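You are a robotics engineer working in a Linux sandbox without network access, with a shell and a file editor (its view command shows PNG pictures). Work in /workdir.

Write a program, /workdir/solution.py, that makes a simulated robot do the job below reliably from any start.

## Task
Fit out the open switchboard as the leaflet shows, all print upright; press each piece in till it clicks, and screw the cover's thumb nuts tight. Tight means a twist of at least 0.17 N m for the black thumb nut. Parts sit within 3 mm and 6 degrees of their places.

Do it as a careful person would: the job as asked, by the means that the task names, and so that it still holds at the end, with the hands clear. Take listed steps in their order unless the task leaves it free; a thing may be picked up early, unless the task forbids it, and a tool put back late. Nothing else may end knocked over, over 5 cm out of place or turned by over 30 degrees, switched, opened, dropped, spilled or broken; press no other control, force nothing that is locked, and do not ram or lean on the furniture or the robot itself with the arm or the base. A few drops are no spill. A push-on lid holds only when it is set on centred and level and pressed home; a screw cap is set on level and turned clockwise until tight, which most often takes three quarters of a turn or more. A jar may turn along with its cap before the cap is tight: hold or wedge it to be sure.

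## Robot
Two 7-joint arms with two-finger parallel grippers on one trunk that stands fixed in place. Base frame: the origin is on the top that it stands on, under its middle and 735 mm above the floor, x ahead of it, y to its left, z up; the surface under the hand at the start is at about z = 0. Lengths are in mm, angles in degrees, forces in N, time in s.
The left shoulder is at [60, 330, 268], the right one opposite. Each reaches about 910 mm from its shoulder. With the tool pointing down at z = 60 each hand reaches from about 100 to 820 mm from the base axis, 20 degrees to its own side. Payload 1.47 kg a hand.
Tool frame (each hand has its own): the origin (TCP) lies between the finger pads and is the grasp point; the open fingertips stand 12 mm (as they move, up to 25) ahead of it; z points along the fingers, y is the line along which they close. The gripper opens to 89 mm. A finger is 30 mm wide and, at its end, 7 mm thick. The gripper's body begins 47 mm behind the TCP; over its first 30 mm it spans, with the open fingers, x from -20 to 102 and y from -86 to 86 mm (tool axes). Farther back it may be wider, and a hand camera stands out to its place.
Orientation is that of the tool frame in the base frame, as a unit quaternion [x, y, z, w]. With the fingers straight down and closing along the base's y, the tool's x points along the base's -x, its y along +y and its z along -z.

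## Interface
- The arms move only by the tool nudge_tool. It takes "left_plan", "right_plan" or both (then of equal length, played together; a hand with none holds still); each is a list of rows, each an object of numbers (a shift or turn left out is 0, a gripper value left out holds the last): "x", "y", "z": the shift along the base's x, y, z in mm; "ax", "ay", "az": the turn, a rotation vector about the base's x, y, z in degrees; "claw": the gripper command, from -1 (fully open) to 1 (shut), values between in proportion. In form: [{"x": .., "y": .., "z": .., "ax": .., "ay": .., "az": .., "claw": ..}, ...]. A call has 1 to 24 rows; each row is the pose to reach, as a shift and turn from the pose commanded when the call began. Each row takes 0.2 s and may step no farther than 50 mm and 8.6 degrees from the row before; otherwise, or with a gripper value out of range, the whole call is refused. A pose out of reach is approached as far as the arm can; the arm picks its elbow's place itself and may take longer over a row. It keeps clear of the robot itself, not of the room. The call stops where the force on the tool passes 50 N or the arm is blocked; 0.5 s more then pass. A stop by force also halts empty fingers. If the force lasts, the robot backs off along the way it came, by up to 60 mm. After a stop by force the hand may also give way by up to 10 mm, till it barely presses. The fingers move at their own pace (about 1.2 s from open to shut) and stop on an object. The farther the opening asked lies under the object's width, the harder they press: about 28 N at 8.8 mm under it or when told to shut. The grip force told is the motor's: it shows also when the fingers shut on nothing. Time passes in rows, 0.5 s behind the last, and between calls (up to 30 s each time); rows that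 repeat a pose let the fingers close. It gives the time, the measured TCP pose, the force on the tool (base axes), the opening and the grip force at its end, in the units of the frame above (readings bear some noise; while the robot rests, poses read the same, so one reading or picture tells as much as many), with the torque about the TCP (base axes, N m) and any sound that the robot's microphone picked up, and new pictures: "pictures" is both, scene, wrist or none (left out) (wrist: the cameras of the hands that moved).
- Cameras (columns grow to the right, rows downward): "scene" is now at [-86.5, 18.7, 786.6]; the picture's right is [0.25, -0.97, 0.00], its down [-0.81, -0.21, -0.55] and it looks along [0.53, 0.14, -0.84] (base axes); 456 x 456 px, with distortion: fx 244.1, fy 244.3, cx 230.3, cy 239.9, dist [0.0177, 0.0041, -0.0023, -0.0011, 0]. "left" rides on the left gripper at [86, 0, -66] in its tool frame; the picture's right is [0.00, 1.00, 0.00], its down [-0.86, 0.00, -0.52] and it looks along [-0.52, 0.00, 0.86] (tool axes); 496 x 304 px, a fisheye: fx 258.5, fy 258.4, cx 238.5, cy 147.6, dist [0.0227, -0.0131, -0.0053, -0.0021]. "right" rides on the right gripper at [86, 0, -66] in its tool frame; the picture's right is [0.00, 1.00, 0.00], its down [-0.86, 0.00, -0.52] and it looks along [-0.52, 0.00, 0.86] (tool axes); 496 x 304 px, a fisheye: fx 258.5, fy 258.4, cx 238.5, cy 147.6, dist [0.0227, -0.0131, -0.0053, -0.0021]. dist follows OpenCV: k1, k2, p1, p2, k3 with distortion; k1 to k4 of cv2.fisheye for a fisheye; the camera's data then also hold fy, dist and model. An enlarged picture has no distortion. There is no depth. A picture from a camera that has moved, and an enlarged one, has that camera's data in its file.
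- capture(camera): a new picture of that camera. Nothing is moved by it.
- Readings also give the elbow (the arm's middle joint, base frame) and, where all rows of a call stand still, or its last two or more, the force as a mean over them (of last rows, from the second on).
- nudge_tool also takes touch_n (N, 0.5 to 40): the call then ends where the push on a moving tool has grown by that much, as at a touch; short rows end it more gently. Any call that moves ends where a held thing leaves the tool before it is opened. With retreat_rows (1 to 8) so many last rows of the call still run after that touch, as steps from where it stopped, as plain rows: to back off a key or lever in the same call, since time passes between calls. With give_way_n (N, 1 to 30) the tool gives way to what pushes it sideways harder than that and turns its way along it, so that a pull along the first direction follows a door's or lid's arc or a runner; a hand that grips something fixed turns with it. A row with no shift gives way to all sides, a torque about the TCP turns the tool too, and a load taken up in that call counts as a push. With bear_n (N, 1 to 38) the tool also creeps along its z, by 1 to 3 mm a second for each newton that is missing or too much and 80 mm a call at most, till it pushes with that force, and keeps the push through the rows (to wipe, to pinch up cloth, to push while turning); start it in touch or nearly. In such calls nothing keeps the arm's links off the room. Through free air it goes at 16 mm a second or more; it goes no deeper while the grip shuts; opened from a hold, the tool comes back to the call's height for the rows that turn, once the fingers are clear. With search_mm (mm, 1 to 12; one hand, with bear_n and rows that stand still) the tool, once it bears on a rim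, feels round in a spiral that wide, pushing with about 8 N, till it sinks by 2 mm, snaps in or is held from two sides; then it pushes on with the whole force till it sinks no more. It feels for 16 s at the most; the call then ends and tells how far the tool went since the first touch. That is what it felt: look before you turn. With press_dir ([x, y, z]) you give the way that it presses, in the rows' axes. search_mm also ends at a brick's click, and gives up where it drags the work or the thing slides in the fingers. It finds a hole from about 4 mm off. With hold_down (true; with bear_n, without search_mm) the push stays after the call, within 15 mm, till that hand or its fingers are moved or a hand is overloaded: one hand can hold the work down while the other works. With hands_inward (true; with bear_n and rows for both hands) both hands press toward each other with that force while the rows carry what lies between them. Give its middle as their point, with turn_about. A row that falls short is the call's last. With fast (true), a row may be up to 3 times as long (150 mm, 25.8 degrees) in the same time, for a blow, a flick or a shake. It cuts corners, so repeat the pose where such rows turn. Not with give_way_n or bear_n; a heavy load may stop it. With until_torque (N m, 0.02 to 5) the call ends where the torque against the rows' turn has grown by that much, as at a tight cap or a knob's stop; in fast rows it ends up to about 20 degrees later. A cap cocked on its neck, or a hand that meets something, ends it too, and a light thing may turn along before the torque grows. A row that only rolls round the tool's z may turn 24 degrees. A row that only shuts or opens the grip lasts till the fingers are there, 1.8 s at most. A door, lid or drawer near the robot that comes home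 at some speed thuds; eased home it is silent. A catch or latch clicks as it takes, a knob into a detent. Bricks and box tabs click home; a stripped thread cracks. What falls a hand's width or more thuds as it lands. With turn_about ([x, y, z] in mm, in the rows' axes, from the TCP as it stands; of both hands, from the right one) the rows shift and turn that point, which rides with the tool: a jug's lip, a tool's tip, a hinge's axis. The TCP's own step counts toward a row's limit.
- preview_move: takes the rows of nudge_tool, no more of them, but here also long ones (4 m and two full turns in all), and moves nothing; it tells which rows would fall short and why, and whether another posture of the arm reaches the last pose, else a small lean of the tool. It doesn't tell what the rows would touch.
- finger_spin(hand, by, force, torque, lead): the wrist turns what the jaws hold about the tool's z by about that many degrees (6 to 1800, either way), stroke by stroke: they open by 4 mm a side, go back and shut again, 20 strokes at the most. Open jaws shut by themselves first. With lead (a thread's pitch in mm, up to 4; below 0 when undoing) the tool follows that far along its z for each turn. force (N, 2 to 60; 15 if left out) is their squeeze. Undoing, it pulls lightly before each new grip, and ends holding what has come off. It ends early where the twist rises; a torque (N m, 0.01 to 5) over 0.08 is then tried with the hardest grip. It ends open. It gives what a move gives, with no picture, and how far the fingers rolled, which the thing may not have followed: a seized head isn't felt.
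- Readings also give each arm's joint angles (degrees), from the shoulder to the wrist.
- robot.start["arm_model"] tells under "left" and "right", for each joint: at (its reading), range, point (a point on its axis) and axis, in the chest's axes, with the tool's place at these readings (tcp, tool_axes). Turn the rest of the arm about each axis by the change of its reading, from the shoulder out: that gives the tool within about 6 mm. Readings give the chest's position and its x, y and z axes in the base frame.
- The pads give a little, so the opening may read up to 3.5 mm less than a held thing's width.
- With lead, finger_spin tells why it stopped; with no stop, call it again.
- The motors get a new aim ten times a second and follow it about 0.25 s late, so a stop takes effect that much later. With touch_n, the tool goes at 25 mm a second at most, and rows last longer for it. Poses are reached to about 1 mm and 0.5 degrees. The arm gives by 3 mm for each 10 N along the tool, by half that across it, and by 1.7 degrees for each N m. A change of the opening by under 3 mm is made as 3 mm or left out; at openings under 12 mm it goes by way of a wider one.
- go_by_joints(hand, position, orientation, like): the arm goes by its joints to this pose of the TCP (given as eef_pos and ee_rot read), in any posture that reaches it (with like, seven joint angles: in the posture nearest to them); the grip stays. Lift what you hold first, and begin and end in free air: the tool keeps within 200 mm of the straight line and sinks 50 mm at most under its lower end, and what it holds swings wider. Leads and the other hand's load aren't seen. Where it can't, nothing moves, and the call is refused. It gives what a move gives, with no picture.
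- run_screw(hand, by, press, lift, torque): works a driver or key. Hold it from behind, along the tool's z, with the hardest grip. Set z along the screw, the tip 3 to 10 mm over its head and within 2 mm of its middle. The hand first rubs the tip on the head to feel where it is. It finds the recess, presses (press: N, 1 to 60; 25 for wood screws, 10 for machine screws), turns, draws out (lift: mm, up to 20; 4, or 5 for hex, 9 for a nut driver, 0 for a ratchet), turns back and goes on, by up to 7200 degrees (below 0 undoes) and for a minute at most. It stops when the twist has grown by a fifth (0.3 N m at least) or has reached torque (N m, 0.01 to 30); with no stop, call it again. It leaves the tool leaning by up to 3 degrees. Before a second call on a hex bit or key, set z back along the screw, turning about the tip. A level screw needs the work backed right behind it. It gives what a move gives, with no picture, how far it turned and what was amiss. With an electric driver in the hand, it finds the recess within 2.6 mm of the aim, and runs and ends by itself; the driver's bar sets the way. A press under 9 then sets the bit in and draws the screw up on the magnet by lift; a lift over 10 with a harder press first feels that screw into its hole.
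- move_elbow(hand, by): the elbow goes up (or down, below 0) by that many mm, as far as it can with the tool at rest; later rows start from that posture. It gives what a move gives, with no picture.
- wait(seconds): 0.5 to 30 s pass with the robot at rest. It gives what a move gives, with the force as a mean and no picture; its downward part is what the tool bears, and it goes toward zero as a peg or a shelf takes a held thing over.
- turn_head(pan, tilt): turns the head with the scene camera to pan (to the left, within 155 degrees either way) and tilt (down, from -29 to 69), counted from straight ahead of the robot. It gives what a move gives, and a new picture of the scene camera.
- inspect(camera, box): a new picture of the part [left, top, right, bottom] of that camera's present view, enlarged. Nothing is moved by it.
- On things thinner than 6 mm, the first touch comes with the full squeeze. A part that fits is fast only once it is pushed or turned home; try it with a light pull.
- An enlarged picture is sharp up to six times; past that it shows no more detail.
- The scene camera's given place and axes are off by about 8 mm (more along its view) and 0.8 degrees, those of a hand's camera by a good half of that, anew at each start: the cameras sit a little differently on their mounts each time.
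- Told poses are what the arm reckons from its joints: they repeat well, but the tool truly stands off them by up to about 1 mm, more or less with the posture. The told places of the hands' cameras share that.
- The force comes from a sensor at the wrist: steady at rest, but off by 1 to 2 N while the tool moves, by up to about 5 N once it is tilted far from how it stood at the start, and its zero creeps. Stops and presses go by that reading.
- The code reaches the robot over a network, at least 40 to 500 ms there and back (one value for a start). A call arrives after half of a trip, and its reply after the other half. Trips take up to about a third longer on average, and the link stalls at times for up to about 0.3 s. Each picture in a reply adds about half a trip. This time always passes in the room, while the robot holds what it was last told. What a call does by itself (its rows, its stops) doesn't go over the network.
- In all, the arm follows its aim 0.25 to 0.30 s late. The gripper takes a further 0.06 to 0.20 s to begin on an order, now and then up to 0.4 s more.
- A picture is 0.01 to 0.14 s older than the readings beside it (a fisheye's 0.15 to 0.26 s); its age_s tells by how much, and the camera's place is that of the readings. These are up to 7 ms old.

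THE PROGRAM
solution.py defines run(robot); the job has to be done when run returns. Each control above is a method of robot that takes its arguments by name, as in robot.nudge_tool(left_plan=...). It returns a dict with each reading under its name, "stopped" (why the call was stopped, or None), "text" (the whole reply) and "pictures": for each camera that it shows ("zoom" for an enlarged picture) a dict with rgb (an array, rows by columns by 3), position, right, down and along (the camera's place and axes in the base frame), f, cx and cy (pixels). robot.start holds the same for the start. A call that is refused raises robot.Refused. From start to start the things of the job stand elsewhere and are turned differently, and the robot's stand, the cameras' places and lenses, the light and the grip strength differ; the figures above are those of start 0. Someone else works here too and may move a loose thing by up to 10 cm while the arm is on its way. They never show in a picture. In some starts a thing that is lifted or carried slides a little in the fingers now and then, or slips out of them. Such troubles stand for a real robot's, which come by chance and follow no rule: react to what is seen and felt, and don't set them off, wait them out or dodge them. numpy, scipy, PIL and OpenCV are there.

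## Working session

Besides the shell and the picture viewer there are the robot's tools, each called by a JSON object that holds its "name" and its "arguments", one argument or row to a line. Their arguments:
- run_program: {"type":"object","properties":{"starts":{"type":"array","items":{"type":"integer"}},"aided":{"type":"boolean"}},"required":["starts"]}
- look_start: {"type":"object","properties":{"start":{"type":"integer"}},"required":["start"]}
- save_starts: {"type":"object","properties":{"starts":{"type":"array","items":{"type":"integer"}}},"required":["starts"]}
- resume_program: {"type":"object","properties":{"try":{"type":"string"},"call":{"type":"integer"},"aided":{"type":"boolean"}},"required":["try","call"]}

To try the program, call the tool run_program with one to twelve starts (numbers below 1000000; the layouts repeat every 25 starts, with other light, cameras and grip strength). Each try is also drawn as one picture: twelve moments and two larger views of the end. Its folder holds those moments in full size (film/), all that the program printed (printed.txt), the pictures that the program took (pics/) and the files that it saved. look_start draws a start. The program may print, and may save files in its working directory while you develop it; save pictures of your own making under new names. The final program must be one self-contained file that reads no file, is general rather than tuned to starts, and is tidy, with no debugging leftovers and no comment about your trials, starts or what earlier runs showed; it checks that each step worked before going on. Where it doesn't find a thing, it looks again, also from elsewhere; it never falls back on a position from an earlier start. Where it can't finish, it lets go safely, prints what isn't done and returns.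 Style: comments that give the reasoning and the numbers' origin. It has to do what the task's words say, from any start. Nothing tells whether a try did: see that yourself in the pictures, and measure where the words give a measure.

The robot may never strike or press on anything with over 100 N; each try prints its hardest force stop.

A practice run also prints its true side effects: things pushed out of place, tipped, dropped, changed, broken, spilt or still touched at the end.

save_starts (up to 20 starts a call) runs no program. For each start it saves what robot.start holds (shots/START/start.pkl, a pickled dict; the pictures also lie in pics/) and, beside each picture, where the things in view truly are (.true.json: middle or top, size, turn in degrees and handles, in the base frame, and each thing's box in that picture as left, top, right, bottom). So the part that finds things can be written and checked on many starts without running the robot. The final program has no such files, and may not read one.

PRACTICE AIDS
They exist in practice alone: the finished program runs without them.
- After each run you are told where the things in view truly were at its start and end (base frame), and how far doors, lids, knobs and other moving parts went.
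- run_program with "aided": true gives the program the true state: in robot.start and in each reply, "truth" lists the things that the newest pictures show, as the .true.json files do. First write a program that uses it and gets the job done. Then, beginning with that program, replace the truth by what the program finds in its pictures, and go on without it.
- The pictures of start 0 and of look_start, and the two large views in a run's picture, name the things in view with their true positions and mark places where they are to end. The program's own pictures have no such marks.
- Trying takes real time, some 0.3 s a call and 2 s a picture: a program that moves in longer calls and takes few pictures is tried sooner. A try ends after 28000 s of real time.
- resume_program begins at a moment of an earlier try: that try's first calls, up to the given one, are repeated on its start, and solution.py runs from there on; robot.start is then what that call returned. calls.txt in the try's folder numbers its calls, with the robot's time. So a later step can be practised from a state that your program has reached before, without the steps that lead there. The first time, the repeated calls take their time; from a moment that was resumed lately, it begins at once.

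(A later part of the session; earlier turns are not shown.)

```bash
cd /workdir && cat src/3_vision.py src/4_finding.py
```

```text
# ---------------------------------------------------------------------------------------------
# Pictures: colours, edges, and fitting a shape to them.
# ---------------------------------------------------------------------------------------------
# Each colour from glare through full light to deep shade, as measured on the pieces: (log
# brightness, log red/green, log blue/green) against the picture's white.
SHADES = {
    WOOD: [(-.21, .1, -.11), (-.33, .15, -.19), (-.53, .2, -.26), (-.98, .22, -.3), (-1.4, .23, -.3)],
    WHITE: [(.11, -.01, .01), (.01, 0, 0), (-.23, .02, -.03), (-.4, .06, -.08), (-.63, .09, -.11)],
    DARK: [(-.45, .01, -.01), (-.8, .03, -.03), (-1.26, .07, -.07), (-1.9, .06, -.05)],
    ORANGE: [(-.11, .26, -.09), (-.26, .39, -.2), (-.37, .47, -.31), (-.83, .55, -.51), (-1.2, .68, -.87)],
    RED: [(-.13, .27, -.01), (-.35, .43, -.05), (-.51, .65, -.1), (-.94, .74, -.22), (-1.2, .82, -.25)],
    YELLOW: [(-.06, .08, -.16), (-.15, .14, -.28), (-.25, .18, -.4), (-.36, .2, -.53), (-.75, .26, -.82)],
    GREEN: [(-.18, -.12, -.09), (-.46, -.26, -.23), (-.61, -.4, -.32), (-.73, -.48, -.38), (-1.3, -.42, -.43)],
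    BLUE: [(-.24, -.04, .07), (-.4, -.15, .19), (-.5, -.25, .27), (-.83, -.35, .33), (-1.4, -.22, .2)],
    KHAKI: [(.01, .01, -.07), (-.14, .03, -.11), (-.28, .04, -.16), (-.57, .07, -.25)],
    RUST: [(-.75, .16, -.05), (-1, .22, -.08), (-1.3, .28, -.13)],  # the scrap tray
}
LOOK_LOW, LOOK_STEP, LOOK_COUNT = np.array([[-2.2, -.8, -1.2], [.08, .015, .015], [32, 128, 128]], np.float32)


@functools.cache
def colour_table():
    """How well each colour suits (0 to 255) a grid of looks."""
    looks = np.indices(LOOK_COUNT.astype(int), np.float32).reshape(3, -1).T * LOOK_STEP + LOOK_LOW
    table = np.zeros((len(looks), len(COLOURS)), np.float32)
    for colour, knots in SHADES.items():
        shades = np.vstack([np.linspace(a, b, 4) for a, b in zip(knots, knots[1:])]).astype(np.float32)
        for shade in shades:
            # The hue scatters more in the shade, where grain tells, and in strong colours.
            scatter = .018 + .025 * max(-shade[0], 0) + .06 * norm(shade[1:])
            off = (((looks - shade) / np.float32([.15, scatter, scatter])) ** 2).sum(1)
            table[:, colour] = np.maximum(table[:, colour], (1 + off / 8) ** -5.5 / scatter)  # Student's t
    table /= table.max(1, keepdims=True)  # so a look that two colours share counts for both
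    table[:, METAL] = .5  # it mirrors whatever is near, so it speaks neither for nor against
    return (table * 255).astype(np.uint8).reshape(*LOOK_COUNT.astype(int), -1)


class Camera:
    """A hand camera: how it truly sits against its told place, and its colour cast."""

    def __init__(self):
        self.error, self.calibrated, self.white = np.eye(4), False, None

    def balance(self, views):
        """The white pieces are the bluest things on the wooden top."""
        pixels = np.vstack([view.rgb[::4, ::4].reshape(-1, 3) for view in views]).astype(float)
        low, high = np.percentile(pixels[:, 2], (90, 98))
        self.white = pixels[(pixels[:, 2] >= low) & (pixels[:, 2] <= high)].mean(0)


class View:
    """An enlarged picture (these have no distortion) and the hands that may stand in it."""

    def __init__(self, picture, camera, hands):
        self.rgb, self.camera, self.hands = picture["rgb"], camera, hands
        u, _, vt = np.linalg.svd(np.column_stack([picture[k] for k in ("right", "down", "along")]))
        self.told = from_axes(picture["position"], *(u @ vt).T)
        self.f, self.centre = picture["f"], np.array([picture["cx"], picture["cy"]])
        self.size = np.array(self.rgb.shape[1::-1])

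    @property
    def pose(self):
        return self.told @ self.camera.error

    def project(self, points):
        """Pixels of base-frame points, and the millimetres that a pixel spans there."""
        q = put(inv(self.pose), points)
        scale = np.maximum(q[:, 2], 1) / self.f
        return q[:, :2] / scale[:, None] + self.centre, scale

    def rays(self, pixels):
        return unit(np.c_[(pixels - self.centre) / self.f, np.ones(len(pixels))]) @ self.pose[:3, :3].T

    def takes_in(self, centre, radius):
        """Whether any of this ball is in the picture."""
        pixels, scale = self.project([centre])
        return (abs(pixels - self.size / 2) < self.size / 2 + radius / scale).all()

    def colours(self):
        smooth = cv2.GaussianBlur(self.rgb.astype(np.float32), (0, 0), 1)
        looks = np.log((smooth / np.float32(self.camera.white) + .03) / 1.03) \
            @ np.float32([[1 / 3, 1, 0], [1 / 3, -1, -1], [1 / 3, 0, 1]])
        cells = np.clip(np.rint((looks - LOOK_LOW) / LOOK_STEP), 0, LOOK_COUNT - 1).astype(int)
        return colour_table()[cells[..., 0], cells[..., 1], cells[..., 2]]

    def slopes(self):
        """Gradients across and down; the root evens out their size in light and shade."""
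        smooth = cv2.GaussianBlur(np.sqrt(self.rgb.astype(np.float32) * 255), (0, 0), 1)
        return [cv2.Sobel(smooth, -1, *d, scale=1 / 8) for d in ((1, 0), (0, 1))]

    def lines(self):
        """How clear an edge there is (0 to 255) along each of six level directions."""
        middle = self.pose[:3, 3] + 300 * self.pose[:3, 2]
        ways = [[np.cos(a), np.sin(a), 0] for a in np.arange(6) * np.pi / 6]
        (gx, gy), lines = self.slopes, []
        for tx, ty in np.float32(unit(self.project(middle + ways)[0] - self.centre)):
            strength = norm(gy * tx - gx * ty, axis=2) - 2 * norm(gx * tx + gy * ty, axis=2)
            lines.append(cv2.dilate(np.uint8(np.clip(strength - 1, 0, 2.5) * 102), np.ones((3, 3))))
        return lines

    def open_sky(self):
        """255 where no hand stands in the picture."""
        rows, columns = np.indices(self.size[::-1] // 8) * 8 + 4
        rays = self.rays(np.c_[columns.ravel(), rows.ravel()])
        free = self.sees(self.pose[:3, 3] + rays * 200, []).reshape(rows.shape)
        free = cv2.erode(free.astype(np.uint8) * 255, np.ones((3, 3)))
        return cv2.resize(free, tuple(self.size), interpolation=cv2.INTER_NEAREST)

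    def sees(self, points, things):
        """Which base-frame points are in the picture and behind no hand and none of things."""
        pixels, _ = self.project(points)
        seen = ((pixels > 3) & (pixels < self.size - 4)).all(1)
        eye = self.pose[:3, 3]
        for solid, pose in things + self.hands:
            rays, to = unit(points - eye), put(pose, solid.centre) - eye
            near = seen & (to @ to - (rays @ to) ** 2 < solid.radius ** 2)
            if near.any():
                back = inv(pose)
                seen[near] = ~solid.hides(put(back, points[near]), put(back, eye))
        return seen


def edge_clues(view, solid, pose, others, reach):
    """For each edge point in sight: how the picture's edge moves with a shift and a turn of the
    solid about its centre, and where within reach (mm) the picture has edges, and how clear."""
    local, n, m, ridge = solid.edges
    eye = view.pose[:3, 3]
    sight = unit(put(inv(pose), eye) - local)
    points, along = put(pose, local), np.cross(n, m)
    # An edge seen nearly end on has no direction in the picture.
    use = (~ridge | (np.maximum((sight * n).sum(1), (sight * m).sum(1)) > 0)) \
        & (abs((sight * along).sum(1)) < .97)
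    use[use] = view.sees(points[use], [(solid, pose)] + others)
    if use.sum() < 8:
        return None
    points, along = points[use], along[use] @ pose[:3, :3].T
    across = unit(np.cross(along, points - eye))
    pixels, scale = view.project(points)
    step = view.project(points + across)[0] - pixels
    tangent = unit(view.project(points + along)[0] - pixels)
    offsets = np.linspace(-reach, reach, int(np.clip(2.5 * reach / scale.mean(), 9, 41)))
    where = (pixels[:, None] + offsets[:, None] * step[:, None]).astype(np.float32)
    gx, gy = (cv2.remap(g, where, None, cv2.INTER_CUBIC) for g in view.slopes)
    tx, ty = tangent.T[:, :, None, None].astype(np.float32)
    strength = norm(gy * tx - gx * ty, axis=2) - norm(gx * tx + gy * ty, axis=2)
    a, b, c = strength[:, :-2], strength[:, 1:-1], strength[:, 2:]
    found = offsets[1:-1] + (offsets[1] - offsets[0]) * (a - c) / np.minimum(a - 2 * b + c, -1e-6) / 2
    clarity = np.where((b > a) & (b >= c), np.clip((b - 1) / 8, 0, 1), 0)  # grain stays under 1
    best = np.argsort(-clarity, 1)[:, :5]
    lever = np.radians(np.cross(points - put(pose, solid.centre), across))
    return (np.c_[across, lever], np.take_along_axis(np.clip(found, -reach, reach), best, 1),
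            np.take_along_axis(clarity, best, 1), scale)


def fit(views, solid, pose, others=(), loose=(5, 5, 5, 5, 5, 5), axes=np.eye(4), reaches=(5, 2.5, 1.5)):
    """The pose near the given one at which the solid's edges lie on the pictures' edges, and
    the share of its edges that then do.  loose is how far it is expected to be off, as a shift
    along and a turn about the given axes."""
    centre = put(pose, solid.centre)
    views = [view for view in views if view.takes_in(centre, solid.radius)]
    # The arm's told pose is off by some 0.1 degrees with its posture, so each of several views
    # may see the solid shifted by that much.  These shifts follow the pose's six unknowns.
    drifts = [.002 * norm(view.pose[:3, 3] - centre) if len(views) > 1 else .01 for view in views]
    prior = np.diag(np.r_[loose, np.repeat(drifts, 3)] ** -2.)
    basis = np.kron(np.eye(2), axes[:3, :3])
    prior[:6, :6] = basis @ prior[:6, :6] @ basis.T
    total, share = np.zeros(len(prior)), 0.
    for reach in reaches:
        clues = []
        for k, view in enumerate(views):
            own = slice(6 + 3 * k, 9 + 3 * k)
            clue = edge_clues(view, solid, frame(total[own]) @ pose, list(others), reach)
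            if clue:
                moves = np.zeros((len(clue[0]), len(total)))
                moves[:, :6], moves[:, own] = clue[0], clue[0][:, :3]
                clues.append((moves, *clue[1:]))
        if not clues:
            return pose, 0.
        moves, found, clarity, scale = map(np.concatenate, zip(*clues))
        change = np.zeros(len(total))
        # Every edge in reach pulls, weighted by how near it is, and that nearness is asked for
        # more and more strictly; so a wrong first match doesn't stick.
        for spread in np.geomspace(reach / 2, reach / 5, 8):
            spread = np.maximum(spread, .7 * scale)[:, None]
            match = clarity * np.exp(-((found - (moves @ change)[:, None]) / spread) ** 2 / 2)
            weight = match / (match.sum(1, keepdims=True) + .1) / spread ** 2
            weight *= .2  # neighbouring points share their errors: five count as one
            change = np.linalg.solve(moves.T @ (moves * weight.sum(1)[:, None]) + prior,
                                     moves.T @ (weight * found).sum(1) - prior @ total)
        total += change
        pose = frame(change[:3]) @ turned(pose, put(pose, solid.centre), change[3:6])
        miss = (found - (moves @ change)[:, None]) / np.maximum(.5, .8 * scale)[:, None]
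        share = (np.minimum(3 * clarity, 1) * np.exp(-miss ** 2 / 2)).max(1).mean()
    return pose, share


def colour_votes(views, solid, pose, others=()):
    """For each colour: the area in sight (mm2, summed over the views) that should have it, and
    how much of that does."""
    local, normals, paint, area = solid.faces
    points = put(pose, local)
    due, met = np.zeros((2, len(COLOURS)))
    for view in views:
        facing = (unit(put(inv(pose), view.pose[:3, 3]) - local) * normals).sum(1)
        use = facing > .1
        use[use] = view.sees(points[use], [(solid, pose)] + list(others))
        column, row = np.rint(view.project(points[use])[0]).astype(int).T
        shown = area[use] * facing[use]
        due += np.bincount(paint[use], shown, len(COLOURS))
        met += np.bincount(paint[use], shown * view.colours[row, column, paint[use]] / 255, len(COLOURS))
    return due, met


class Slices:
    """Level cuts through the room: how far all the views agree that a spot has a colour.  A top
    face shows sharply in the cut at its own height and is blurred in all others."""
    CELL = 2.0

    def __init__(self, views, middle, radius):
        self.views, self.cuts = views, {}
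        self.corner = np.array(middle[:2]) - radius
        self.count = int(2 * radius / self.CELL)

    def cells(self, points):
        """Rows and columns of base-frame points; those outside go to the border."""
        cells = np.rint((points[..., :2] - self.corner) / self.CELL).astype(int)
        return tuple(np.moveaxis(np.clip(cells, 0, self.count - 1), -1, 0)[::-1])

    def lay(self, view, image, height):
        """An image of this view laid on the level plane, and where the view shows that plane."""
        plane = np.array([[self.CELL, 0, self.corner[0]], [0, self.CELL, self.corner[1]],
                          [0, 0, height], [0, 0, 1]])
        lens = np.array([[view.f, 0, view.centre[0]], [0, view.f, view.centre[1]], [0, 0, 1]])
        laid, seen = cv2.split(cv2.warpPerspective(
            cv2.merge([image, view.open_sky]), lens @ inv(view.pose)[:3] @ plane,
            (self.count, self.count), flags=cv2.INTER_LINEAR | cv2.WARP_INVERSE_MAP))
        return laid * (seen == 255), seen == 255

    def cut(self, height, colour):
        key = 3 * round(height / 3), colour
        if key not in self.cuts:
            chance, seen = map(np.array, zip(*(self.lay(view, view.colours[..., colour], key[0])
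                                               for view in self.views)))
            mean = chance.sum(0, np.float32) / np.maximum(seen.sum(0, np.uint8), 1)
            least = np.where(seen, chance, 255).min(0)
            self.cuts[key] = np.where(seen.any(0), (mean + least) / 510, np.float32(.49))
        return self.cuts[key]

    def line_cuts(self, height):
        key = 3 * round(height / 3), "lines"
        if key not in self.cuts:
            self.cuts[key] = np.zeros((6, self.count, self.count), np.float32)
            for k, cut in enumerate(self.cuts[key]):
                clear, seen = map(np.array, zip(*(self.lay(view, view.lines[k], key[0]) for view in self.views)))
                cut += clear.sum(0, np.float32) / np.maximum(seen.sum(0, np.uint8), 1) / 255
        return self.cuts[key]

    def bare(self):
        """Where some view sees the wooden top."""
        wood = np.max([self.lay(view, view.colours[..., WOOD], 0)[0] for view in self.views], 0)
        _, labels, stats, _ = cv2.connectedComponentsWithStats(np.uint8(wood > 200), connectivity=4)
        return (wood > 200) & (stats[labels, cv2.CC_STAT_AREA] > 400)  # not specks, such as rust

    def grown(self, cells, radius):
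        """The cells within this distance of the given ones."""
        return cv2.distanceTransform(np.uint8(~cells), cv2.DIST_L2, 5) * self.CELL <= radius

    def tops(self, things):
        """The height of the known things over each cell."""
        tops = np.zeros((self.count, self.count), np.float32)
        for solid, pose in things:
            points = put(pose, solid.skin)
            np.maximum.at(tops, self.cells(points), points[:, 2])
        return cv2.morphologyEx(tops, cv2.MORPH_CLOSE, np.ones((3, 3)))

    def search(self, solid, rest, within):
        """Scores and poses, made from rest by a turn about z and a level shift, where the solid's
        top faces have their colours and edges, and a rim around them has other colours."""
        pattern = top_pattern(solid, rest)
        anchor, _, colour, _ = pattern[0]
        yaws = np.radians(np.arange(0, 360, min(6, 250 / solid.radius)))
        cells = np.flatnonzero((self.cut(anchor[2], colour) > (.5 if colour == WHITE else .1)) & within)
        cell, yaw = (a.ravel().astype(np.int32) for a in np.meshgrid(cells, np.arange(len(yaws))))
        score = np.zeros(len(cell), np.float32)
        for k, (spot, sign, colour, way) in enumerate(pattern):
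            shift = complex(*(spot - anchor)[:2]) * np.exp(1j * yaws) / self.CELL
            shift = np.rint(shift.imag) * self.count + np.rint(shift.real)
            if colour is None:
                cut = self.line_cuts(spot[2])
                shift += np.rint((way + yaws) * 6 / np.pi) % 6 * self.count ** 2
            else:
                cut = self.cut(spot[2], colour)
            score += sign * cut.take(cell + shift.astype(np.int32)[yaw], mode="clip")
            if k % 18 == 17:  # drop the hopeless early; a perfect match scores 2 for each 3 spots
                keep = score > .2 * (k - 8)
                cell, yaw, score = cell[keep], yaw[keep], score[keep]
        score *= 1.5 / len(pattern)
        facing = np.exp(1j * yaws[yaw])
        origin = complex(*self.corner) + self.CELL * (cell % self.count + 1j * (cell // self.count)) \
            - facing * complex(*anchor[:2])
        middle = origin + facing * complex(*put(rest, solid.centre)[:2])
        poses, hits = [], np.zeros(len(score))
        while score.max(initial=0) > 0:
            k = score.argmax()
            poses.append((score[k], frame([origin[k].real, origin[k].imag, 0], Z * np.degrees(yaws[yaw[k]])) @ rest))
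            near = abs(middle - middle[k]) < max(solid.radius / 2, 15)
            hits += near
            score[near & (abs(facing - facing[k]) < .7) | (hits > 1)] = 0  # two turns for one place
        return poses


def top_pattern(solid, rest, count=48):
    """What shows of a resting solid from above, as (spot, sign, colour, direction), by turns: a
    spot just under a top face, one just outside of it, and one on an edge."""
    local, normals, paint, area = solid.faces
    back = inv(rest)
    eye = put(back, [0, 0, 1e5])
    up = (normals @ rest[2, :3] > .8) & ~solid.hides(local, eye) & (paint != METAL)
    spots, paint, area = put(rest, local[up]), paint[up], area[up]
    rim = np.vstack([spots + (2.5 + solid.step / 2) * way for way in (X, Y, -X, -Y)])
    outside = (solid.distance(put(back, rim - Z)) > 2) & ~solid.hides(put(back, rim), eye)
    rim, rim_paint = rim[outside], np.tile(paint, 4)[outside]
    # A thin top is easily missed, while a spot a little deeper is covered from all sides.
    blocks = solid.block_at(local[up] - .02 * normals[up])
    spots[:, 2] -= np.minimum(solid.half[blocks] @ abs(rest[2, :3]), 3)
    local, n, m, _ = solid.edges
    along = np.cross(n, m) @ rest[:3, :3].T
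    level = (abs(along[:, 2]) < .1) & (np.maximum(n @ rest[2, :3], m @ rest[2, :3]) > .8) & ~solid.hides(local, eye)
    edges, ways = put(rest, local[level]), np.arctan2(along[level, 1], along[level, 0])
    # A small patch of colour says more than its area.
    shares = np.bincount(paint, area, len(COLOURS)) ** .4
    dice = np.random.default_rng(0)
    inner, outer = (dice.choice(len(p), count, p=p / p.sum()) for p in (
        shares[c] / np.bincount(c)[c] for c in (paint, rim_paint)))
    # The first spot anchors the search: it is the one nearest to the middle.
    inner = np.roll(inner, -int(norm((spots[inner] - put(rest, solid.centre))[:, :2], axis=1).argmin()))
    return [entry for i, o, e in zip(inner, outer, dice.choice(len(edges), count)) for entry in (
        (spots[i], 1, paint[i], None), (rim[o], -1, rim_paint[o], None), (edges[e], 1, None, ways[e]))]
# ---------------------------------------------------------------------------------------------
# Finding the switchboard, and the cameras' errors with it.
# ---------------------------------------------------------------------------------------------
BENCH_MIDDLE, BENCH_RADIUS = (480, 300), 540  # all of the bench that the arms can reach


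def box_by_rail(view):
    """The box's two possible poses if this view shows its khaki rail (254 x 35) whole."""
    khaki = cv2.morphologyEx(view.colours[..., KHAKI], cv2.MORPH_OPEN, np.ones((5, 5))) > 128
    for outline in cv2.findContours(khaki.astype(np.uint8), cv2.RETR_EXTERNAL, cv2.CHAIN_APPROX_NONE)[0]:
        eye, rays = view.pose[:3, 3], view.rays(outline[:, 0])
        spots = eye + rays * (RAIL_TOP - eye[2]) / rays[:, 2:]
        middle, sides, yaw = cv2.minAreaRect(spots[:, :2].astype(np.float32))
        if abs(max(sides) - 254) < 20 and abs(min(sides) - 35) < 8:
            return [frame([*middle, 0], Z * (yaw + 90 * (sides[0] < sides[1]) + turn)) for turn in (0, 180)]
    return []


def calibrate(views):
    """Gives the box's pose, or None, and corrects the places of the cameras that saw it.  The
    box stands flat and its size is known, so views from all round leave one way for a camera to
    sit.  The first round uses only views that show the whole rail, the later ones all."""
    box, spots = None, BOX.edges[0][::25]
    for reaches in ((7, 5, 4, 3, 2, 1.5), (5, 3, 2, 1.5), (2.5, 1.5)):
        sightings = []
        for view in views:
            starts = [box] if view.camera.calibrated and box is not None else box_by_rail(view)
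            fits = [fit([view], BOX, start, loose=(8, 8, 8, .7, .7, 2), reaches=reaches) for start in starts]
            pose, share = max(fits, key=lambda f: f[1], default=(np.eye(4), 0))
            inside = view.sees(put(pose, spots), [])
            if share > .5 and inside.mean() > .4:
                sightings.append((view, pose, spots[inside], view.project(put(pose, spots[inside]))[0]))
        if len(sightings) < 2:
            return None
        cameras = list({view.camera for view, *_ in sightings})

        def misses(x):
            for camera, error in zip(cameras, x[3:].reshape(-1, 6)):
                camera.error, camera.calibrated = frame(error[:3], error[3:]), True
            pose = frame([*x[:2], 0], Z * x[2])
            return np.concatenate(
                [(view.project(put(pose, local))[0] - pixels).ravel() for view, _, local, pixels in sightings]
                + [x[3:] / np.tile([5, 5, 5, .5, .5, .5], len(cameras))])  # the errors' stated size

        box = sightings[0][1]
        guess = np.r_[box[:2, 3], turn_between(np.eye(4), box)[2], np.zeros(6 * len(cameras))]
        best = least_squares(misses, guess, loss="soft_l1").x
        spread = np.median(abs(misses(best)))
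        box = frame([*best[:2], 0], Z * best[2])
    return box if spread < 1.5 else None  # pixels


# ---------------------------------------------------------------------------------------------
# Finding the loose pieces.
# ---------------------------------------------------------------------------------------------
ON_TOP = 5, 5, .01, .01, .01, 5  # how loose the pose of a thing is that stands flat
# Kinds with the same body, which only a lever's colour tells apart.
LOOKALIKES = ({"main switch", "leakage switch"}, {"green breaker", "blue breaker", "yellow breaker"})


class Piece:
    def __init__(self, kind, pose, lead=0.):
        self.kind, self.solid, self.pose = kind, SHAPES[kind], pose
        self.lead = lead  # by how much this kind and way round fit better than any other
        self.examined = False  # whether it has been looked at from its ends for that

    def become(self, other):
        vars(self).update(vars(other))

    @property
    def centre(self):
        return put(self.pose, self.solid.centre)

    @property
    def body(self):
        return self.solid, self.pose


def standing(solid, up):
    """The solid's pose on the top, over the origin, with this axis of its own pointing up."""
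    pose = frame(turn=X * 180 if up[2] < 0 else np.cross(up, Z) * 90) @ frame(-solid.centre)
    return frame(-Z * put(pose, solid.skin)[:, 2].min()) @ pose


def resting(kind, rare):
    """Poses in which the piece can rest on the top; the rare ones follow a fall."""
    thin_in_y = kind.endswith(("bar", "plate"))
    if kind in ("cover", "nut"):
        ups = [Z] + [X] * (rare and kind == "nut")
    elif kind.endswith(("switch", "breaker", "base")):
        ups = [Z, X, -X] + [Y, -Y] * rare + [-Z] * (rare and kind == "surge base")
    else:
        ups = [Z, Y if thin_in_y else X] + [X if thin_in_y else Y] * rare
    return [standing(SHAPES[kind], up) for up in ups]


def twins(kind, pose):
    """The kinds and poses that fill nearly the same room as this one, and differ from it."""
    yield kind, pose
    if kind.endswith(("switch", "breaker", "base", "cover")):
        half_turn = frame(turn=Z * 180)
    elif kind not in ("entry plate", "nut"):  # these look the same either way up
        middle = Z * 8.1 if kind.endswith("bar") else SHAPES[kind].centre  # of the coloured body
        half_turn = turned(np.eye(4), middle, Y * 180)
    else:
        return
    yield kind, pose @ half_turn
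    for other in next((sorted(group - {kind}) for group in LOOKALIKES if kind in group), []):
        yield other, pose
        yield other, pose @ half_turn


def settle(views, solid, pose, others):
    """A fit that keeps the piece's tilt, unless a free one is clearly better: it may lean.  One
    view alone doesn't tell that."""
    flat = fit(views, solid, pose, others, ON_TOP, reaches=(4, 2.5, 1.5))
    if len(views) == 1 or not .3 < flat[1] < .7:
        return flat
    free = fit(views, solid, flat[0], others, (4, 4, 3, 6, 6, 4), reaches=(5, 4, 2.5, 1.5))
    return free if free[1] > flat[1] + .08 else flat


def identify(views, kind, pose, others):
    """The piece among the twins whose colours and edges fit best, and its share of edges."""
    options = []
    for other, twin in twins(kind, pose):
        twin, edges = fit(views, SHAPES[other], twin, others, ON_TOP, reaches=(2.5, 1.5))
        due, met = colour_votes(views, SHAPES[other], twin, others)
        marks = np.delete(met - due / 2, [SHAPES[other].paint[0], METAL]).sum()  # levers and labels
        options.append((edges + marks / 500, other, twin, edges))  # 5 mm2 weigh as much as 1 %
    options.sort(key=lambda option: -option[0])
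    merit, kind, pose, edges = options[0]
    return Piece(kind, pose, merit - options[1][0] if options[1:] else 1), edges


def colour_share(views, solid, pose, others):
    """How much of what should be in sight has its colour; little in sight counts against it."""
    due, met = (votes[:METAL].sum() for votes in colour_votes(views, solid, pose, others))
    return met / (due + 50)


def gap(a, pose_a, b, pose_b):
    """The least that two solids can be apart, by the balls around them."""
    return norm(put(pose_a, a.centre) - put(pose_b, b.centre)) - a.radius - b.radius


def overlap(a, pose_a, b, pose_b):
    """Whether two solids reach into one another by more than a fit may be off."""
    if gap(a, pose_a, b, pose_b) > 0:
        return False
    for first, second, between in ((a, b, inv(pose_a) @ pose_b), (b, a, inv(pose_b) @ pose_a)):
        under_skin = second.faces[0][::5] - 1.5 * second.faces[1][::5]
        if (first.distance(put(between, under_skin)) < 0).mean() > .1:
            return True
    return False


def find(views, wanted, known, middle=BENCH_MIDDLE, radius=BENCH_RADIUS, rare=False):
    """Looks for the wanted kinds (one entry a piece) among the known (solid, pose) things and
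    gives the pieces that it finds.  The clearest are taken first, as they explain away false
    matches and tell what they hide of the others."""
    slices, wanted, found = Slices(views, middle, radius), list(wanted), []
    tops = slices.tops(known)
    # Whatever covers a disc of 90 mm is no small piece: the floor, a leaflet, a tray.
    large = slices.grown(~slices.grown(slices.bare | slices.grown(tops > 0, 30), 45), 45)
    large |= slices.grown(large & (slices.cut(0, RUST) > .9), 22)  # the tray's wall is much like the plate
    levels = (0, (tops < 3.5) & ~large), (4, (tops > 2) & (tops < 12))  # the top, the box's floor
    rough = [(score, kind, pose) for kind in dict.fromkeys(wanted) for rest in resting(kind, rare)
             for height, within in levels[:1 if SHAPES[kind].paint[0] == WHITE else 2]
             for score, pose in slices.search(SHAPES[kind], frame(Z * height) @ rest, within)]
    rough.sort(key=lambda hit: -hit[0])
    for least_edges in (.65, .55, .45):
        doubtful = []
        for score, kind, pose in rough:
            solid = SHAPES[kind]
            near = [thing for thing in known + [piece.body for piece in found] if gap(solid, pose, *thing) < 60]
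            if kind not in wanted or any(overlap(solid, pose, *thing) for thing in near) \
                    or colour_share(views, solid, pose, near) < .5:
                continue
            pose, edges = settle(views, solid, pose, near)
            if edges < .3:
                continue
            piece, edges = identify(views, kind, pose, near)
            if edges > least_edges and piece.kind in wanted and colour_share(views, *piece.body, near) > .55:
                wanted.remove(piece.kind)
                found.append(piece)
            else:
                doubtful.append((edges, piece.kind, piece.pose))
        rough = sorted(doubtful, key=lambda hit: -hit[0])
    return found
```

```bash
cd /workdir && cat src/5_arms.py src/6_holds.py
```

```text
# ---------------------------------------------------------------------------------------------
# The arms.
# ---------------------------------------------------------------------------------------------
WIDEST = 89  # the gripper's opening
CAMERA_AT, CAMERA_LEAN = np.array([86, 0, -66]), 31  # in the tool frame, looking back across it
# Postures to wait in (the first six joints).  The left arm's second one turns its shoulder's
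# housing away from the pieces at its foot, with the hand held high.
PARKS = {"left": [(-20, -12, 0, 105, 0, 85), (30, -12, 0, 68, 0, 115)], "right": [(0, -38, 0, 130, 0, 85)]}
MIDDLE = 370, 20, 230  # open ground that both arms reach
ROOM = 8  # between balls, which are a little larger than the parts


def chain_of_balls(radius, *corners):
    middles = np.vstack([np.linspace(a, b, int(norm(b - a) / 45) + 2) for a, b in zip(corners, corners[1:])])
    return np.c_[middles, np.full(len(middles), radius)]


def apart(first, second):
    """The room between two sets of balls."""
    return (cdist(first[:, :3], second[:, :3]) - first[:, 3:] - second[:, 3]).min()


HAND_BALLS = np.array([(0, 0, -125, 45), (0, -35, -70, 45), (0, 35, -70, 45), (0, -25, -5, 35), (0, 25, -5, 35),
                       (-30, 0, -100, 30), (50, 0, -80, 25), (88, 0, -80, 28)], float)
HEAD_POLE = np.vstack([chain_of_balls(60, 30 * Z, 90 * Z), chain_of_balls(35, 100 * Z, 750 * Z - 150 * X)])


class Trouble(Exception):
    """A step didn't work.  The hands are cleared and it is tried afresh."""


class Refusal(Trouble):
    """The robot has refused a call, and nothing has moved."""


def pointing_down(at, yaw):
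    """The tool pose with the fingers down and the camera looking towards this yaw."""
    return frame(at, Z * yaw) @ frame(turn=Y * 180)


def backed(pose, by):
    return pose @ frame(-Z * by)


def viewpoint(eye, target, yaw):
    """The tool pose that puts its camera at eye, with target 8 degrees above the picture's
    middle, since the fingers hide the lower part."""
    sight = unit(np.subtract(target, eye))
    lean = unit(np.cross(-Z, sight)) * np.degrees(np.arccos(-sight[2]))
    return frame(eye, lean) @ pointing_down((0, 0, 0), yaw) @ frame(turn=Y * (CAMERA_LEAN - 8)) @ frame(-CAMERA_AT)


class Arm:
    def __init__(self, rig, side):
        self.rig, self.side, self.camera = rig, side, Camera()
        self.piece = self.hold = self.taken = None  # what it carries, how, and the tool's pose on it at first
        self.reaching = False  # whether the hand is in among things, and must first back out
        start = rig.robot.start
        model, chest = start["arm_model"][side], from_axes(start["chest position"], *start["chest axes"])
        self.points, self.axes = put(chest, model["point"]), unit(model["axis"] @ chest[:3, :3].T)
        self.at, self.tool = np.array(model["at"]), chest @ from_axes(model["tcp"], *model["tool_axes"])
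        self.column = chain_of_balls(60, self.points[0] * [1, 1, 0], self.points[0])
        self.lens = start["pictures"][side]

    def reading(self, name):
        return np.array(self.rig.last[f"{self.side}_{name}"], float)

    @property
    def pose(self):
        return frame(self.reading("eef_pos"), Rotation.from_quat(self.reading("ee_rot")).as_rotvec(degrees=True))

    @property
    def angles(self):
        return self.reading("joint angles")

    @property
    def other(self):
        return self.rig.right if self.side == "left" else self.rig.left

    @property
    def body(self):
        return gripper(round(float(self.reading("opening")))), self.pose

    @property
    def load(self):
        return self.piece.solid, self.pose @ inv(self.hold.pose)

    def chain(self, angles):
        """The tool's pose at these joint angles, and a point on each joint's axis and that axis."""
        turns = Rotation.from_rotvec(self.axes * (angles - self.at)[:, None], degrees=True).as_matrix()
        pose, link, points, axes = np.eye(4), np.eye(4), [], []
        for point, axis, turn in zip(self.points, self.axes, turns):
            points.append(put(pose, point))
            axes.append(pose[:3, :3] @ axis)
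            link[:3, :3], link[:3, 3] = turn, point - turn @ point
            pose = pose @ link
        return pose @ self.tool, np.array(points), np.array(axes)

    def posture(self, goal):
        """Joint angles for this pose with the elbow straight above the arm's line, or None.
        Left to itself the elbow wanders, till the shoulder's housing meets a leaflet."""
        x, y, _ = put(goal, -Z * 247) - self.points[0]  # 247 is from the wrist to the TCP
        angles = np.array([np.degrees(np.arctan2(y, x)) * self.axes[0, 2], 0, 0, 100, 0, 80, 0.])
        weights = np.repeat([1 / 400, 1], 3)
        for _ in range(25):
            pose, points, axes = self.chain(angles)
            turn = turn_between(pose, goal)
            if abs(turn @ pose[:3, 2]) > 30:
                angles[6] += turn @ axes[6]
                continue
            miss = np.r_[goal[:3, 3] - pose[:3, 3], np.radians(turn)] * weights
            if norm(miss) < 1e-3:
                break
            moves = (np.c_[np.cross(axes, pose[:3, 3] - points), axes] * weights).T * [1, 1, 0, 1, 1, 1, 1]
            step = np.degrees(moves.T @ np.linalg.solve(moves @ moves.T + 1e-3 * np.eye(6), miss))
            angles += step * min(1, 30 / abs(step).max())
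        else:
            return None
        angles = (angles + 180) % 360 - 180
        # The first two limits keep the shoulder off the leaflets behind the bench; the others
        # stay clear of the joints' ends and of a stretched elbow or wrist.
        low, high = np.array([[-70, -55, -1, 33, -120, 12, -170], [125, 110, 1, 168, 120, 165, 170]])
        return angles if ((angles > low) & (angles < high)).all() else None

    def balls(self, angles):
        """The arm as balls (x, y, z, radius), its hand last.  The joints' housings stand out
        sideways, and the two arms are mirror images."""
        pose, (_, shoulder, upper, elbow, _, wrist, flange), axes = self.chain(angles)
        axes = -self.axes[0, 2] * axes
        forearm = wrist + 215 * axes[4]
        return np.vstack([
            self.column,
            chain_of_balls(53, shoulder, shoulder - 72 * axes[1], (shoulder + 3 * upper) / 4, elbow,
                           elbow + 100 * axes[3], forearm + 100 * axes[3], forearm, (forearm + wrist) / 2),
            chain_of_balls(45, (forearm + wrist) / 2, wrist + 70 * axes[5], wrist, put(pose, -Z * 265), flange),
            np.c_[put(pose, HAND_BALLS[:, :3]), HAND_BALLS[:, 3]]])

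    def way(self, start, end):
        """The balls of the arm on a way by the joints, without those of its start."""
        return np.vstack([self.balls(angles) for angles in np.linspace(start, end, 8)[1:]])

    def parked(self):
        return [np.vstack([HEAD_POLE, self.balls(np.r_[park, 0])]) for park in PARKS[self.side]]

    def reaches(self, *goals, room=ROOM):
        """Whether the arm has postures for these poses that are clear of the robot's fixed parts
        and of the other arm in one of its parks."""
        balls = []
        for goal in goals:
            angles = self.posture(goal)
            if angles is None:
                return False
            balls.append(self.balls(angles))
            if apart(balls[-1][-len(HAND_BALLS):], self.column) < room:
                return False
        return any(apart(np.vstack(balls), parked) > room for parked in self.other.parked)

    def travel(self, goal, meeting=False):
        """A long way, by the joints; between two poses above the pieces it never dips.  The
        robot doesn't keep the hands apart by itself, so the other arm is parked if it is in the
        way, and where that isn't enough this one goes by the open middle of the bench."""
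        angles, other = self.posture(goal), self.other
        if angles is None:
            raise Trouble(f"the {self.side} hand can't reach {goal[:3, 3].round()}")
        middle = np.r_[self.posture(pointing_down(MIDDLE, 180))[:6], (self.angles[6] + angles[6]) / 2]
        parks, options = [np.r_[park, other.angles[6]] for park in PARKS[other.side]], []
        for stops in ([angles], [middle, angles]):
            # Each leg may be preceded by a move of the other arm.
            for waits in itertools.product([None] + parks * (not meeting), repeat=len(stops)):
                mine, theirs, room, moves = self.angles, other.angles, 50, []
                for wait, stop in zip(waits, stops):
                    if wait is not None:
                        room = min(room, apart(other.way(theirs, wait), self.balls(mine)))
                        moves.append((other, theirs := wait))
                    room = min(room, apart(self.way(mine, stop), np.vstack([HEAD_POLE, other.balls(theirs)])))
                    moves.append((self, mine := stop))
                options.append((room - 8 * len(moves), room, moves))
            if meeting or max(option[1] for option in options) > 25:
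                break
        _, room, moves = max(options, key=lambda option: option[0])
        if room < (-35 if meeting else 0):
            raise Trouble(f"the {self.side} arm has no clear way to {goal[:3, 3].round()}")
        for arm, stop in moves:
            arm.swing(stop, goal if stop is angles else arm.chain(stop)[0])

    def swing(self, angles, goal):
        try:
            self.rig.call("go_by_joints", hand=self.side, position=goal[:3, 3].tolist(), like=angles.tolist(),
                          orientation=Rotation.from_matrix(goal[:3, :3]).as_quat().tolist())
        except Refusal:
            # A wide swing strays too far from the straight line; two halves don't.
            if abs(angles - self.angles).max() < 25:
                raise
            half = (angles + self.angles) / 2
            self.swing(half, self.chain(half)[0])
            self.swing(angles, goal)
        self.check_arrival(goal)

    def glide(self, *goals, pace=40, opening=None, **options):
        """Straight lines through the goals, with rows of at most pace mm; gives the reply."""
        here = start = self.pose
        rows = []
        for goal in goals:
            ends = [np.r_[pose[:3, 3] - start[:3, 3], turn_between(start, pose)] for pose in (here, goal)]
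            step = ends[1] - ends[0]
            count = int(max(norm(step[:3]) / pace, norm(step[3:]) / 8)) + 1
            rows += [dict(zip(("x", "y", "z", "ax", "ay", "az"), row.tolist()))
                     for row in np.linspace(*ends, count + 1)[1:]]
            here = goal
        if opening is not None:
            rows[0]["claw"] = claw(opening)
        return self.rig.call("nudge_tool", **{f"{self.side}_plan": rows}, **options)

    def move(self, *goals, **options):
        """A glide through free air.  After a press the commanded pose may stand some millimetres
        off the true one, and so does the end of the next move; a second one mends that."""
        if not self.glide(*goals, **options)["stopped"] and norm((self.pose - goals[-1])[:3, 3]) > 3:
            self.glide(goals[-1], **options)
        self.check_arrival(goals[-1])

    def check_arrival(self, goal):
        if norm(self.pose[:3, 3] - goal[:3, 3]) > 5:
            raise Trouble(f"the {self.side} hand stopped short: {self.rig.last['stopped']}")

    def has_lost_piece(self):
        """The pads give, so a held thing reads up to 3.5 mm under its width."""
        return self.piece and (self.reading("opening") < max(self.hold.width - 4, 1) or self.reading("grasp_force") < 5)

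    def stand(self, rows=1, opening=None, **options):
        """Rows that stay in place, to work the fingers or to press."""
        row = {"z": 0.} if opening is None else {"claw": claw(opening)}
        return self.rig.call("nudge_tool", **{f"{self.side}_plan": [row] * rows}, **options)

    def look(self, target=None, half=110):
        """An enlarged view round the target.  The lens is near enough to an ideal fisheye
        (a pixel for each 1/f radian) to aim with."""
        middle = np.array([238, 110.])
        if target is not None:
            x, y, z = put(inv(self.pose @ frame(CAMERA_AT, -Y * CAMERA_LEAN)), target)
            middle = [self.lens["cx"], self.lens["cy"]] \
                + self.lens["f"] * np.arctan2(np.hypot(x, y), z) * unit(np.array([y, -x]))
        left, top = np.clip(middle - half, 0, np.array(self.lens["rgb"].shape[1::-1]) - 2 * half).astype(int).tolist()
        reply = self.rig.robot.inspect(camera=self.side, box=[left, top, left + 2 * half, top + 2 * half])
        return View(reply["pictures"]["zoom"], self.camera, [arm.body for arm in self.rig.arms])


def claw(opening):
    return float(np.clip(1 - 2 * opening / WIDEST, -1, 1))


class Rig:
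    """The robot with its last readings."""

    def __init__(self, robot):
        self.robot, self.last = robot, robot.start
        self.arms = self.left, self.right = Arm(self, "left"), Arm(self, "right")
        self.clicks = 0
        self.doubts = []  # places where things may no longer be as they were seen

    def call(self, name, **arguments):
        try:
            self.last = getattr(self.robot, name)(**arguments)
        except self.robot.Refused as refusal:
            raise Refusal(str(refusal)) from None
        self.clicks += "snap" in (self.last.get("heard") or "")
        for arm in self.arms:
            if arm.has_lost_piece():
                kind, (_, pose) = arm.piece.kind, arm.load
                self.doubts.append(put(pose, arm.piece.solid.centre))
                arm.piece, arm.reaching = None, True
                raise Trouble(f"the {kind} has left the fingers")
        return self.last
# ---------------------------------------------------------------------------------------------
# Ways to hold a piece.
# ---------------------------------------------------------------------------------------------
CARRYING = 100  # the height of a load's underside: the tallest pieces stand 80 high
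# pose is the tool's in the piece's frame; turn is the symmetry that makes it a fitting hold.
Hold = collections.namedtuple("Hold", "pose width merit turn", defaults=[None])

# The holds to fit a piece with, all from above and closing along y, the best first: width,
# place of the pads' middle and height of the fingertips.  The tips stay just above whatever is
# beside the piece in its seat.  The 30 mm pads are wider than a slot, so on narrow pieces they
# stand out on the side where the rail is still empty.
FITTING = {
    "bar": [(11, x, 0, 8) for x in (0, -10, 10)],
    "plate": [(10, 0, 0, 10)] + [(4, x, 0, 27.5) for x in (0, -10, 10)],
    "switch": [(44.8, 1, 0, 45.5)],
    "base": [(45, 1, 0, 45.5)],
    "cartridge": [(38.8, 8, 0, 36)],
    "breaker": [(44.8, 8.5, 0, 45.5)],
    "cover": [(8, -62, -60, 4), (8, 62, 60, 4)],
    "nut": [(25, 0, 0, 8)],
    "blank": [(44.8, 8.5, 0, 11.5)],
}


def symmetries(kind):
    """The turns that leave a piece as it was."""
    if kind == "nut":
        return [frame(turn=Z * yaw) for yaw in range(0, 180, 30)]
    if kind.endswith(("switch", "breaker", "base", "cover")):
        return [np.eye(4)]
    axes = [0 * Z, Z] + [X, Y] * (kind == "entry plate")
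    return [turned(np.eye(4), SHAPES[kind].centre, axis * 180) for axis in axes]


@functools.cache
def fitting_holds(kind):
    """The fitting holds for each way round that the piece is as good."""
    return [Hold(turn @ pointing_down((x, y, tip + fingertip(width)), yaw), width, .8 if rank else 1, turn)
            for rank, (width, x, y, tip) in enumerate(FITTING[kind.split()[-1]])
            for turn in symmetries(kind) for yaw in (0, 180)]


def lowest(solid, pose):
    return put(pose, solid.skin)[:, 2].min()


def upmost(pose):
    """The piece's own axis that points most nearly up."""
    axis = abs(pose[2, :3]).argmax()
    return tuple(AXES[axis] * np.sign(pose[2, axis]))


@functools.cache
def carrying_holds(kind, up):
    """Holds on a piece that rests with this axis up, the best first: the pads on two opposite
    faces, near the middle, and never on a lever.  Leaning ones add reach."""
    solid, up = SHAPES[kind], np.array(up)
    local, normals, paint, area = solid.faces
    floor, height = (solid.skin @ up).min(), np.ptp(solid.skin @ up)
    tips = sorted({max(2., round(height - depth)) for depth in (14, 28, 50)})
    yaws = range(0, 360, 45 if kind == "nut" else 90)
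    holds = []
    for yaw, lean, offset, tip in itertools.product(yaws, (0, -22, 22, -42, 42), range(-24, 25, 8), tips):
        closing = put(frame(turn=up * yaw), np.roll(up, 1))
        side = np.cross(closing, -up)
        corner = 15 * abs(np.sin(np.radians(lean)))  # a leaning pad's corner is lower than its middle
        at = solid.centre + offset * side + (floor + tip + corner - solid.centre @ up) * up
        pose = from_axes(at, side, closing, -up) @ frame(turn=Y * lean)
        x, y, z = put(inv(pose), local).T
        between = (abs(x) < 15) & (z < 0) & (z > -39)
        if not between.any():
            continue
        low, high = y[between].min(), y[between].max()
        pads = [between & (abs(y - end) < .6) & (abs(normals @ closing) > .9) for end in (low, high)]
        grip = min(area[pad].sum() for pad in pads)
        if grip < 45 or high - low > WIDEST - 8 or (paint[pads[0] | pads[1]][:, None] != solid.paint[0]).mean() > .3:
            continue
        first, second = (np.average(local[pad], 0, area[pad]) for pad in pads)
        width = round(high - low, 1)
        pose = backed(pose @ frame(Y * (low + high) / 2), fingertip(width))
        if norm(np.cross(second - first, closing)) < 4 and clearance(pose, width + 3, solid.skin) > 1:
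            askew = abs(((first + second) / 2 - solid.centre) @ side)
            holds.append(Hold(pose, width, min(grip / 300, 1) - askew / 25 - abs(offset) / 100 - abs(lean) / 60))
    return sorted(holds, key=lambda hold: -hold.merit)


def clearance(tool, opening, points):
    """How near the hand comes to the points on its way in along z; 20 at the most."""
    hand, points = gripper(round(min(opening, WIDEST)), 100), put(inv(tool), points)
    points = points[((points > hand.low - 20) & (points < hand.high + 20)).all(1)]
    return hand.distance(points).min(initial=20)


def hands_apart(give, take):
    """The room between two hands on one piece, as the one comes and the other goes."""
    return min(clearance(moving.pose, moving.width + 12, put(still.pose, gripper(round(still.width)).skin))
               for moving, still in ((give, take), (take, give)))


def meetings(solid, give, take):
    """Poses of the piece for a handover between the arms: the hands lean alike from either
    side, well in from the bench's edge and just above anything on it."""
    across, down = unit(take.pose[:3, 2] - give.pose[:3, 2]), take.pose[:3, 2] + give.pose[:3, 2]
    parts = [(solid, np.eye(4))] + [(gripper(round(hold.width)), hold.pose) for hold in (give, take)]
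    for down in [unit(down)] if norm(down) > .1 else [take.pose[:3, 0], -take.pose[:3, 0]]:
        level = inv(from_axes(take.pose[:3, 3], np.cross(across, down), -across, -down))
        height = CARRYING - min(lowest(part, level @ pose) for part, pose in parts)
        for (x, y), yaw in itertools.product(((360, 110), (400, 70), (450, 100)), (0, -20, 20)):
            yield frame((x, y, height), Z * yaw) @ level
```

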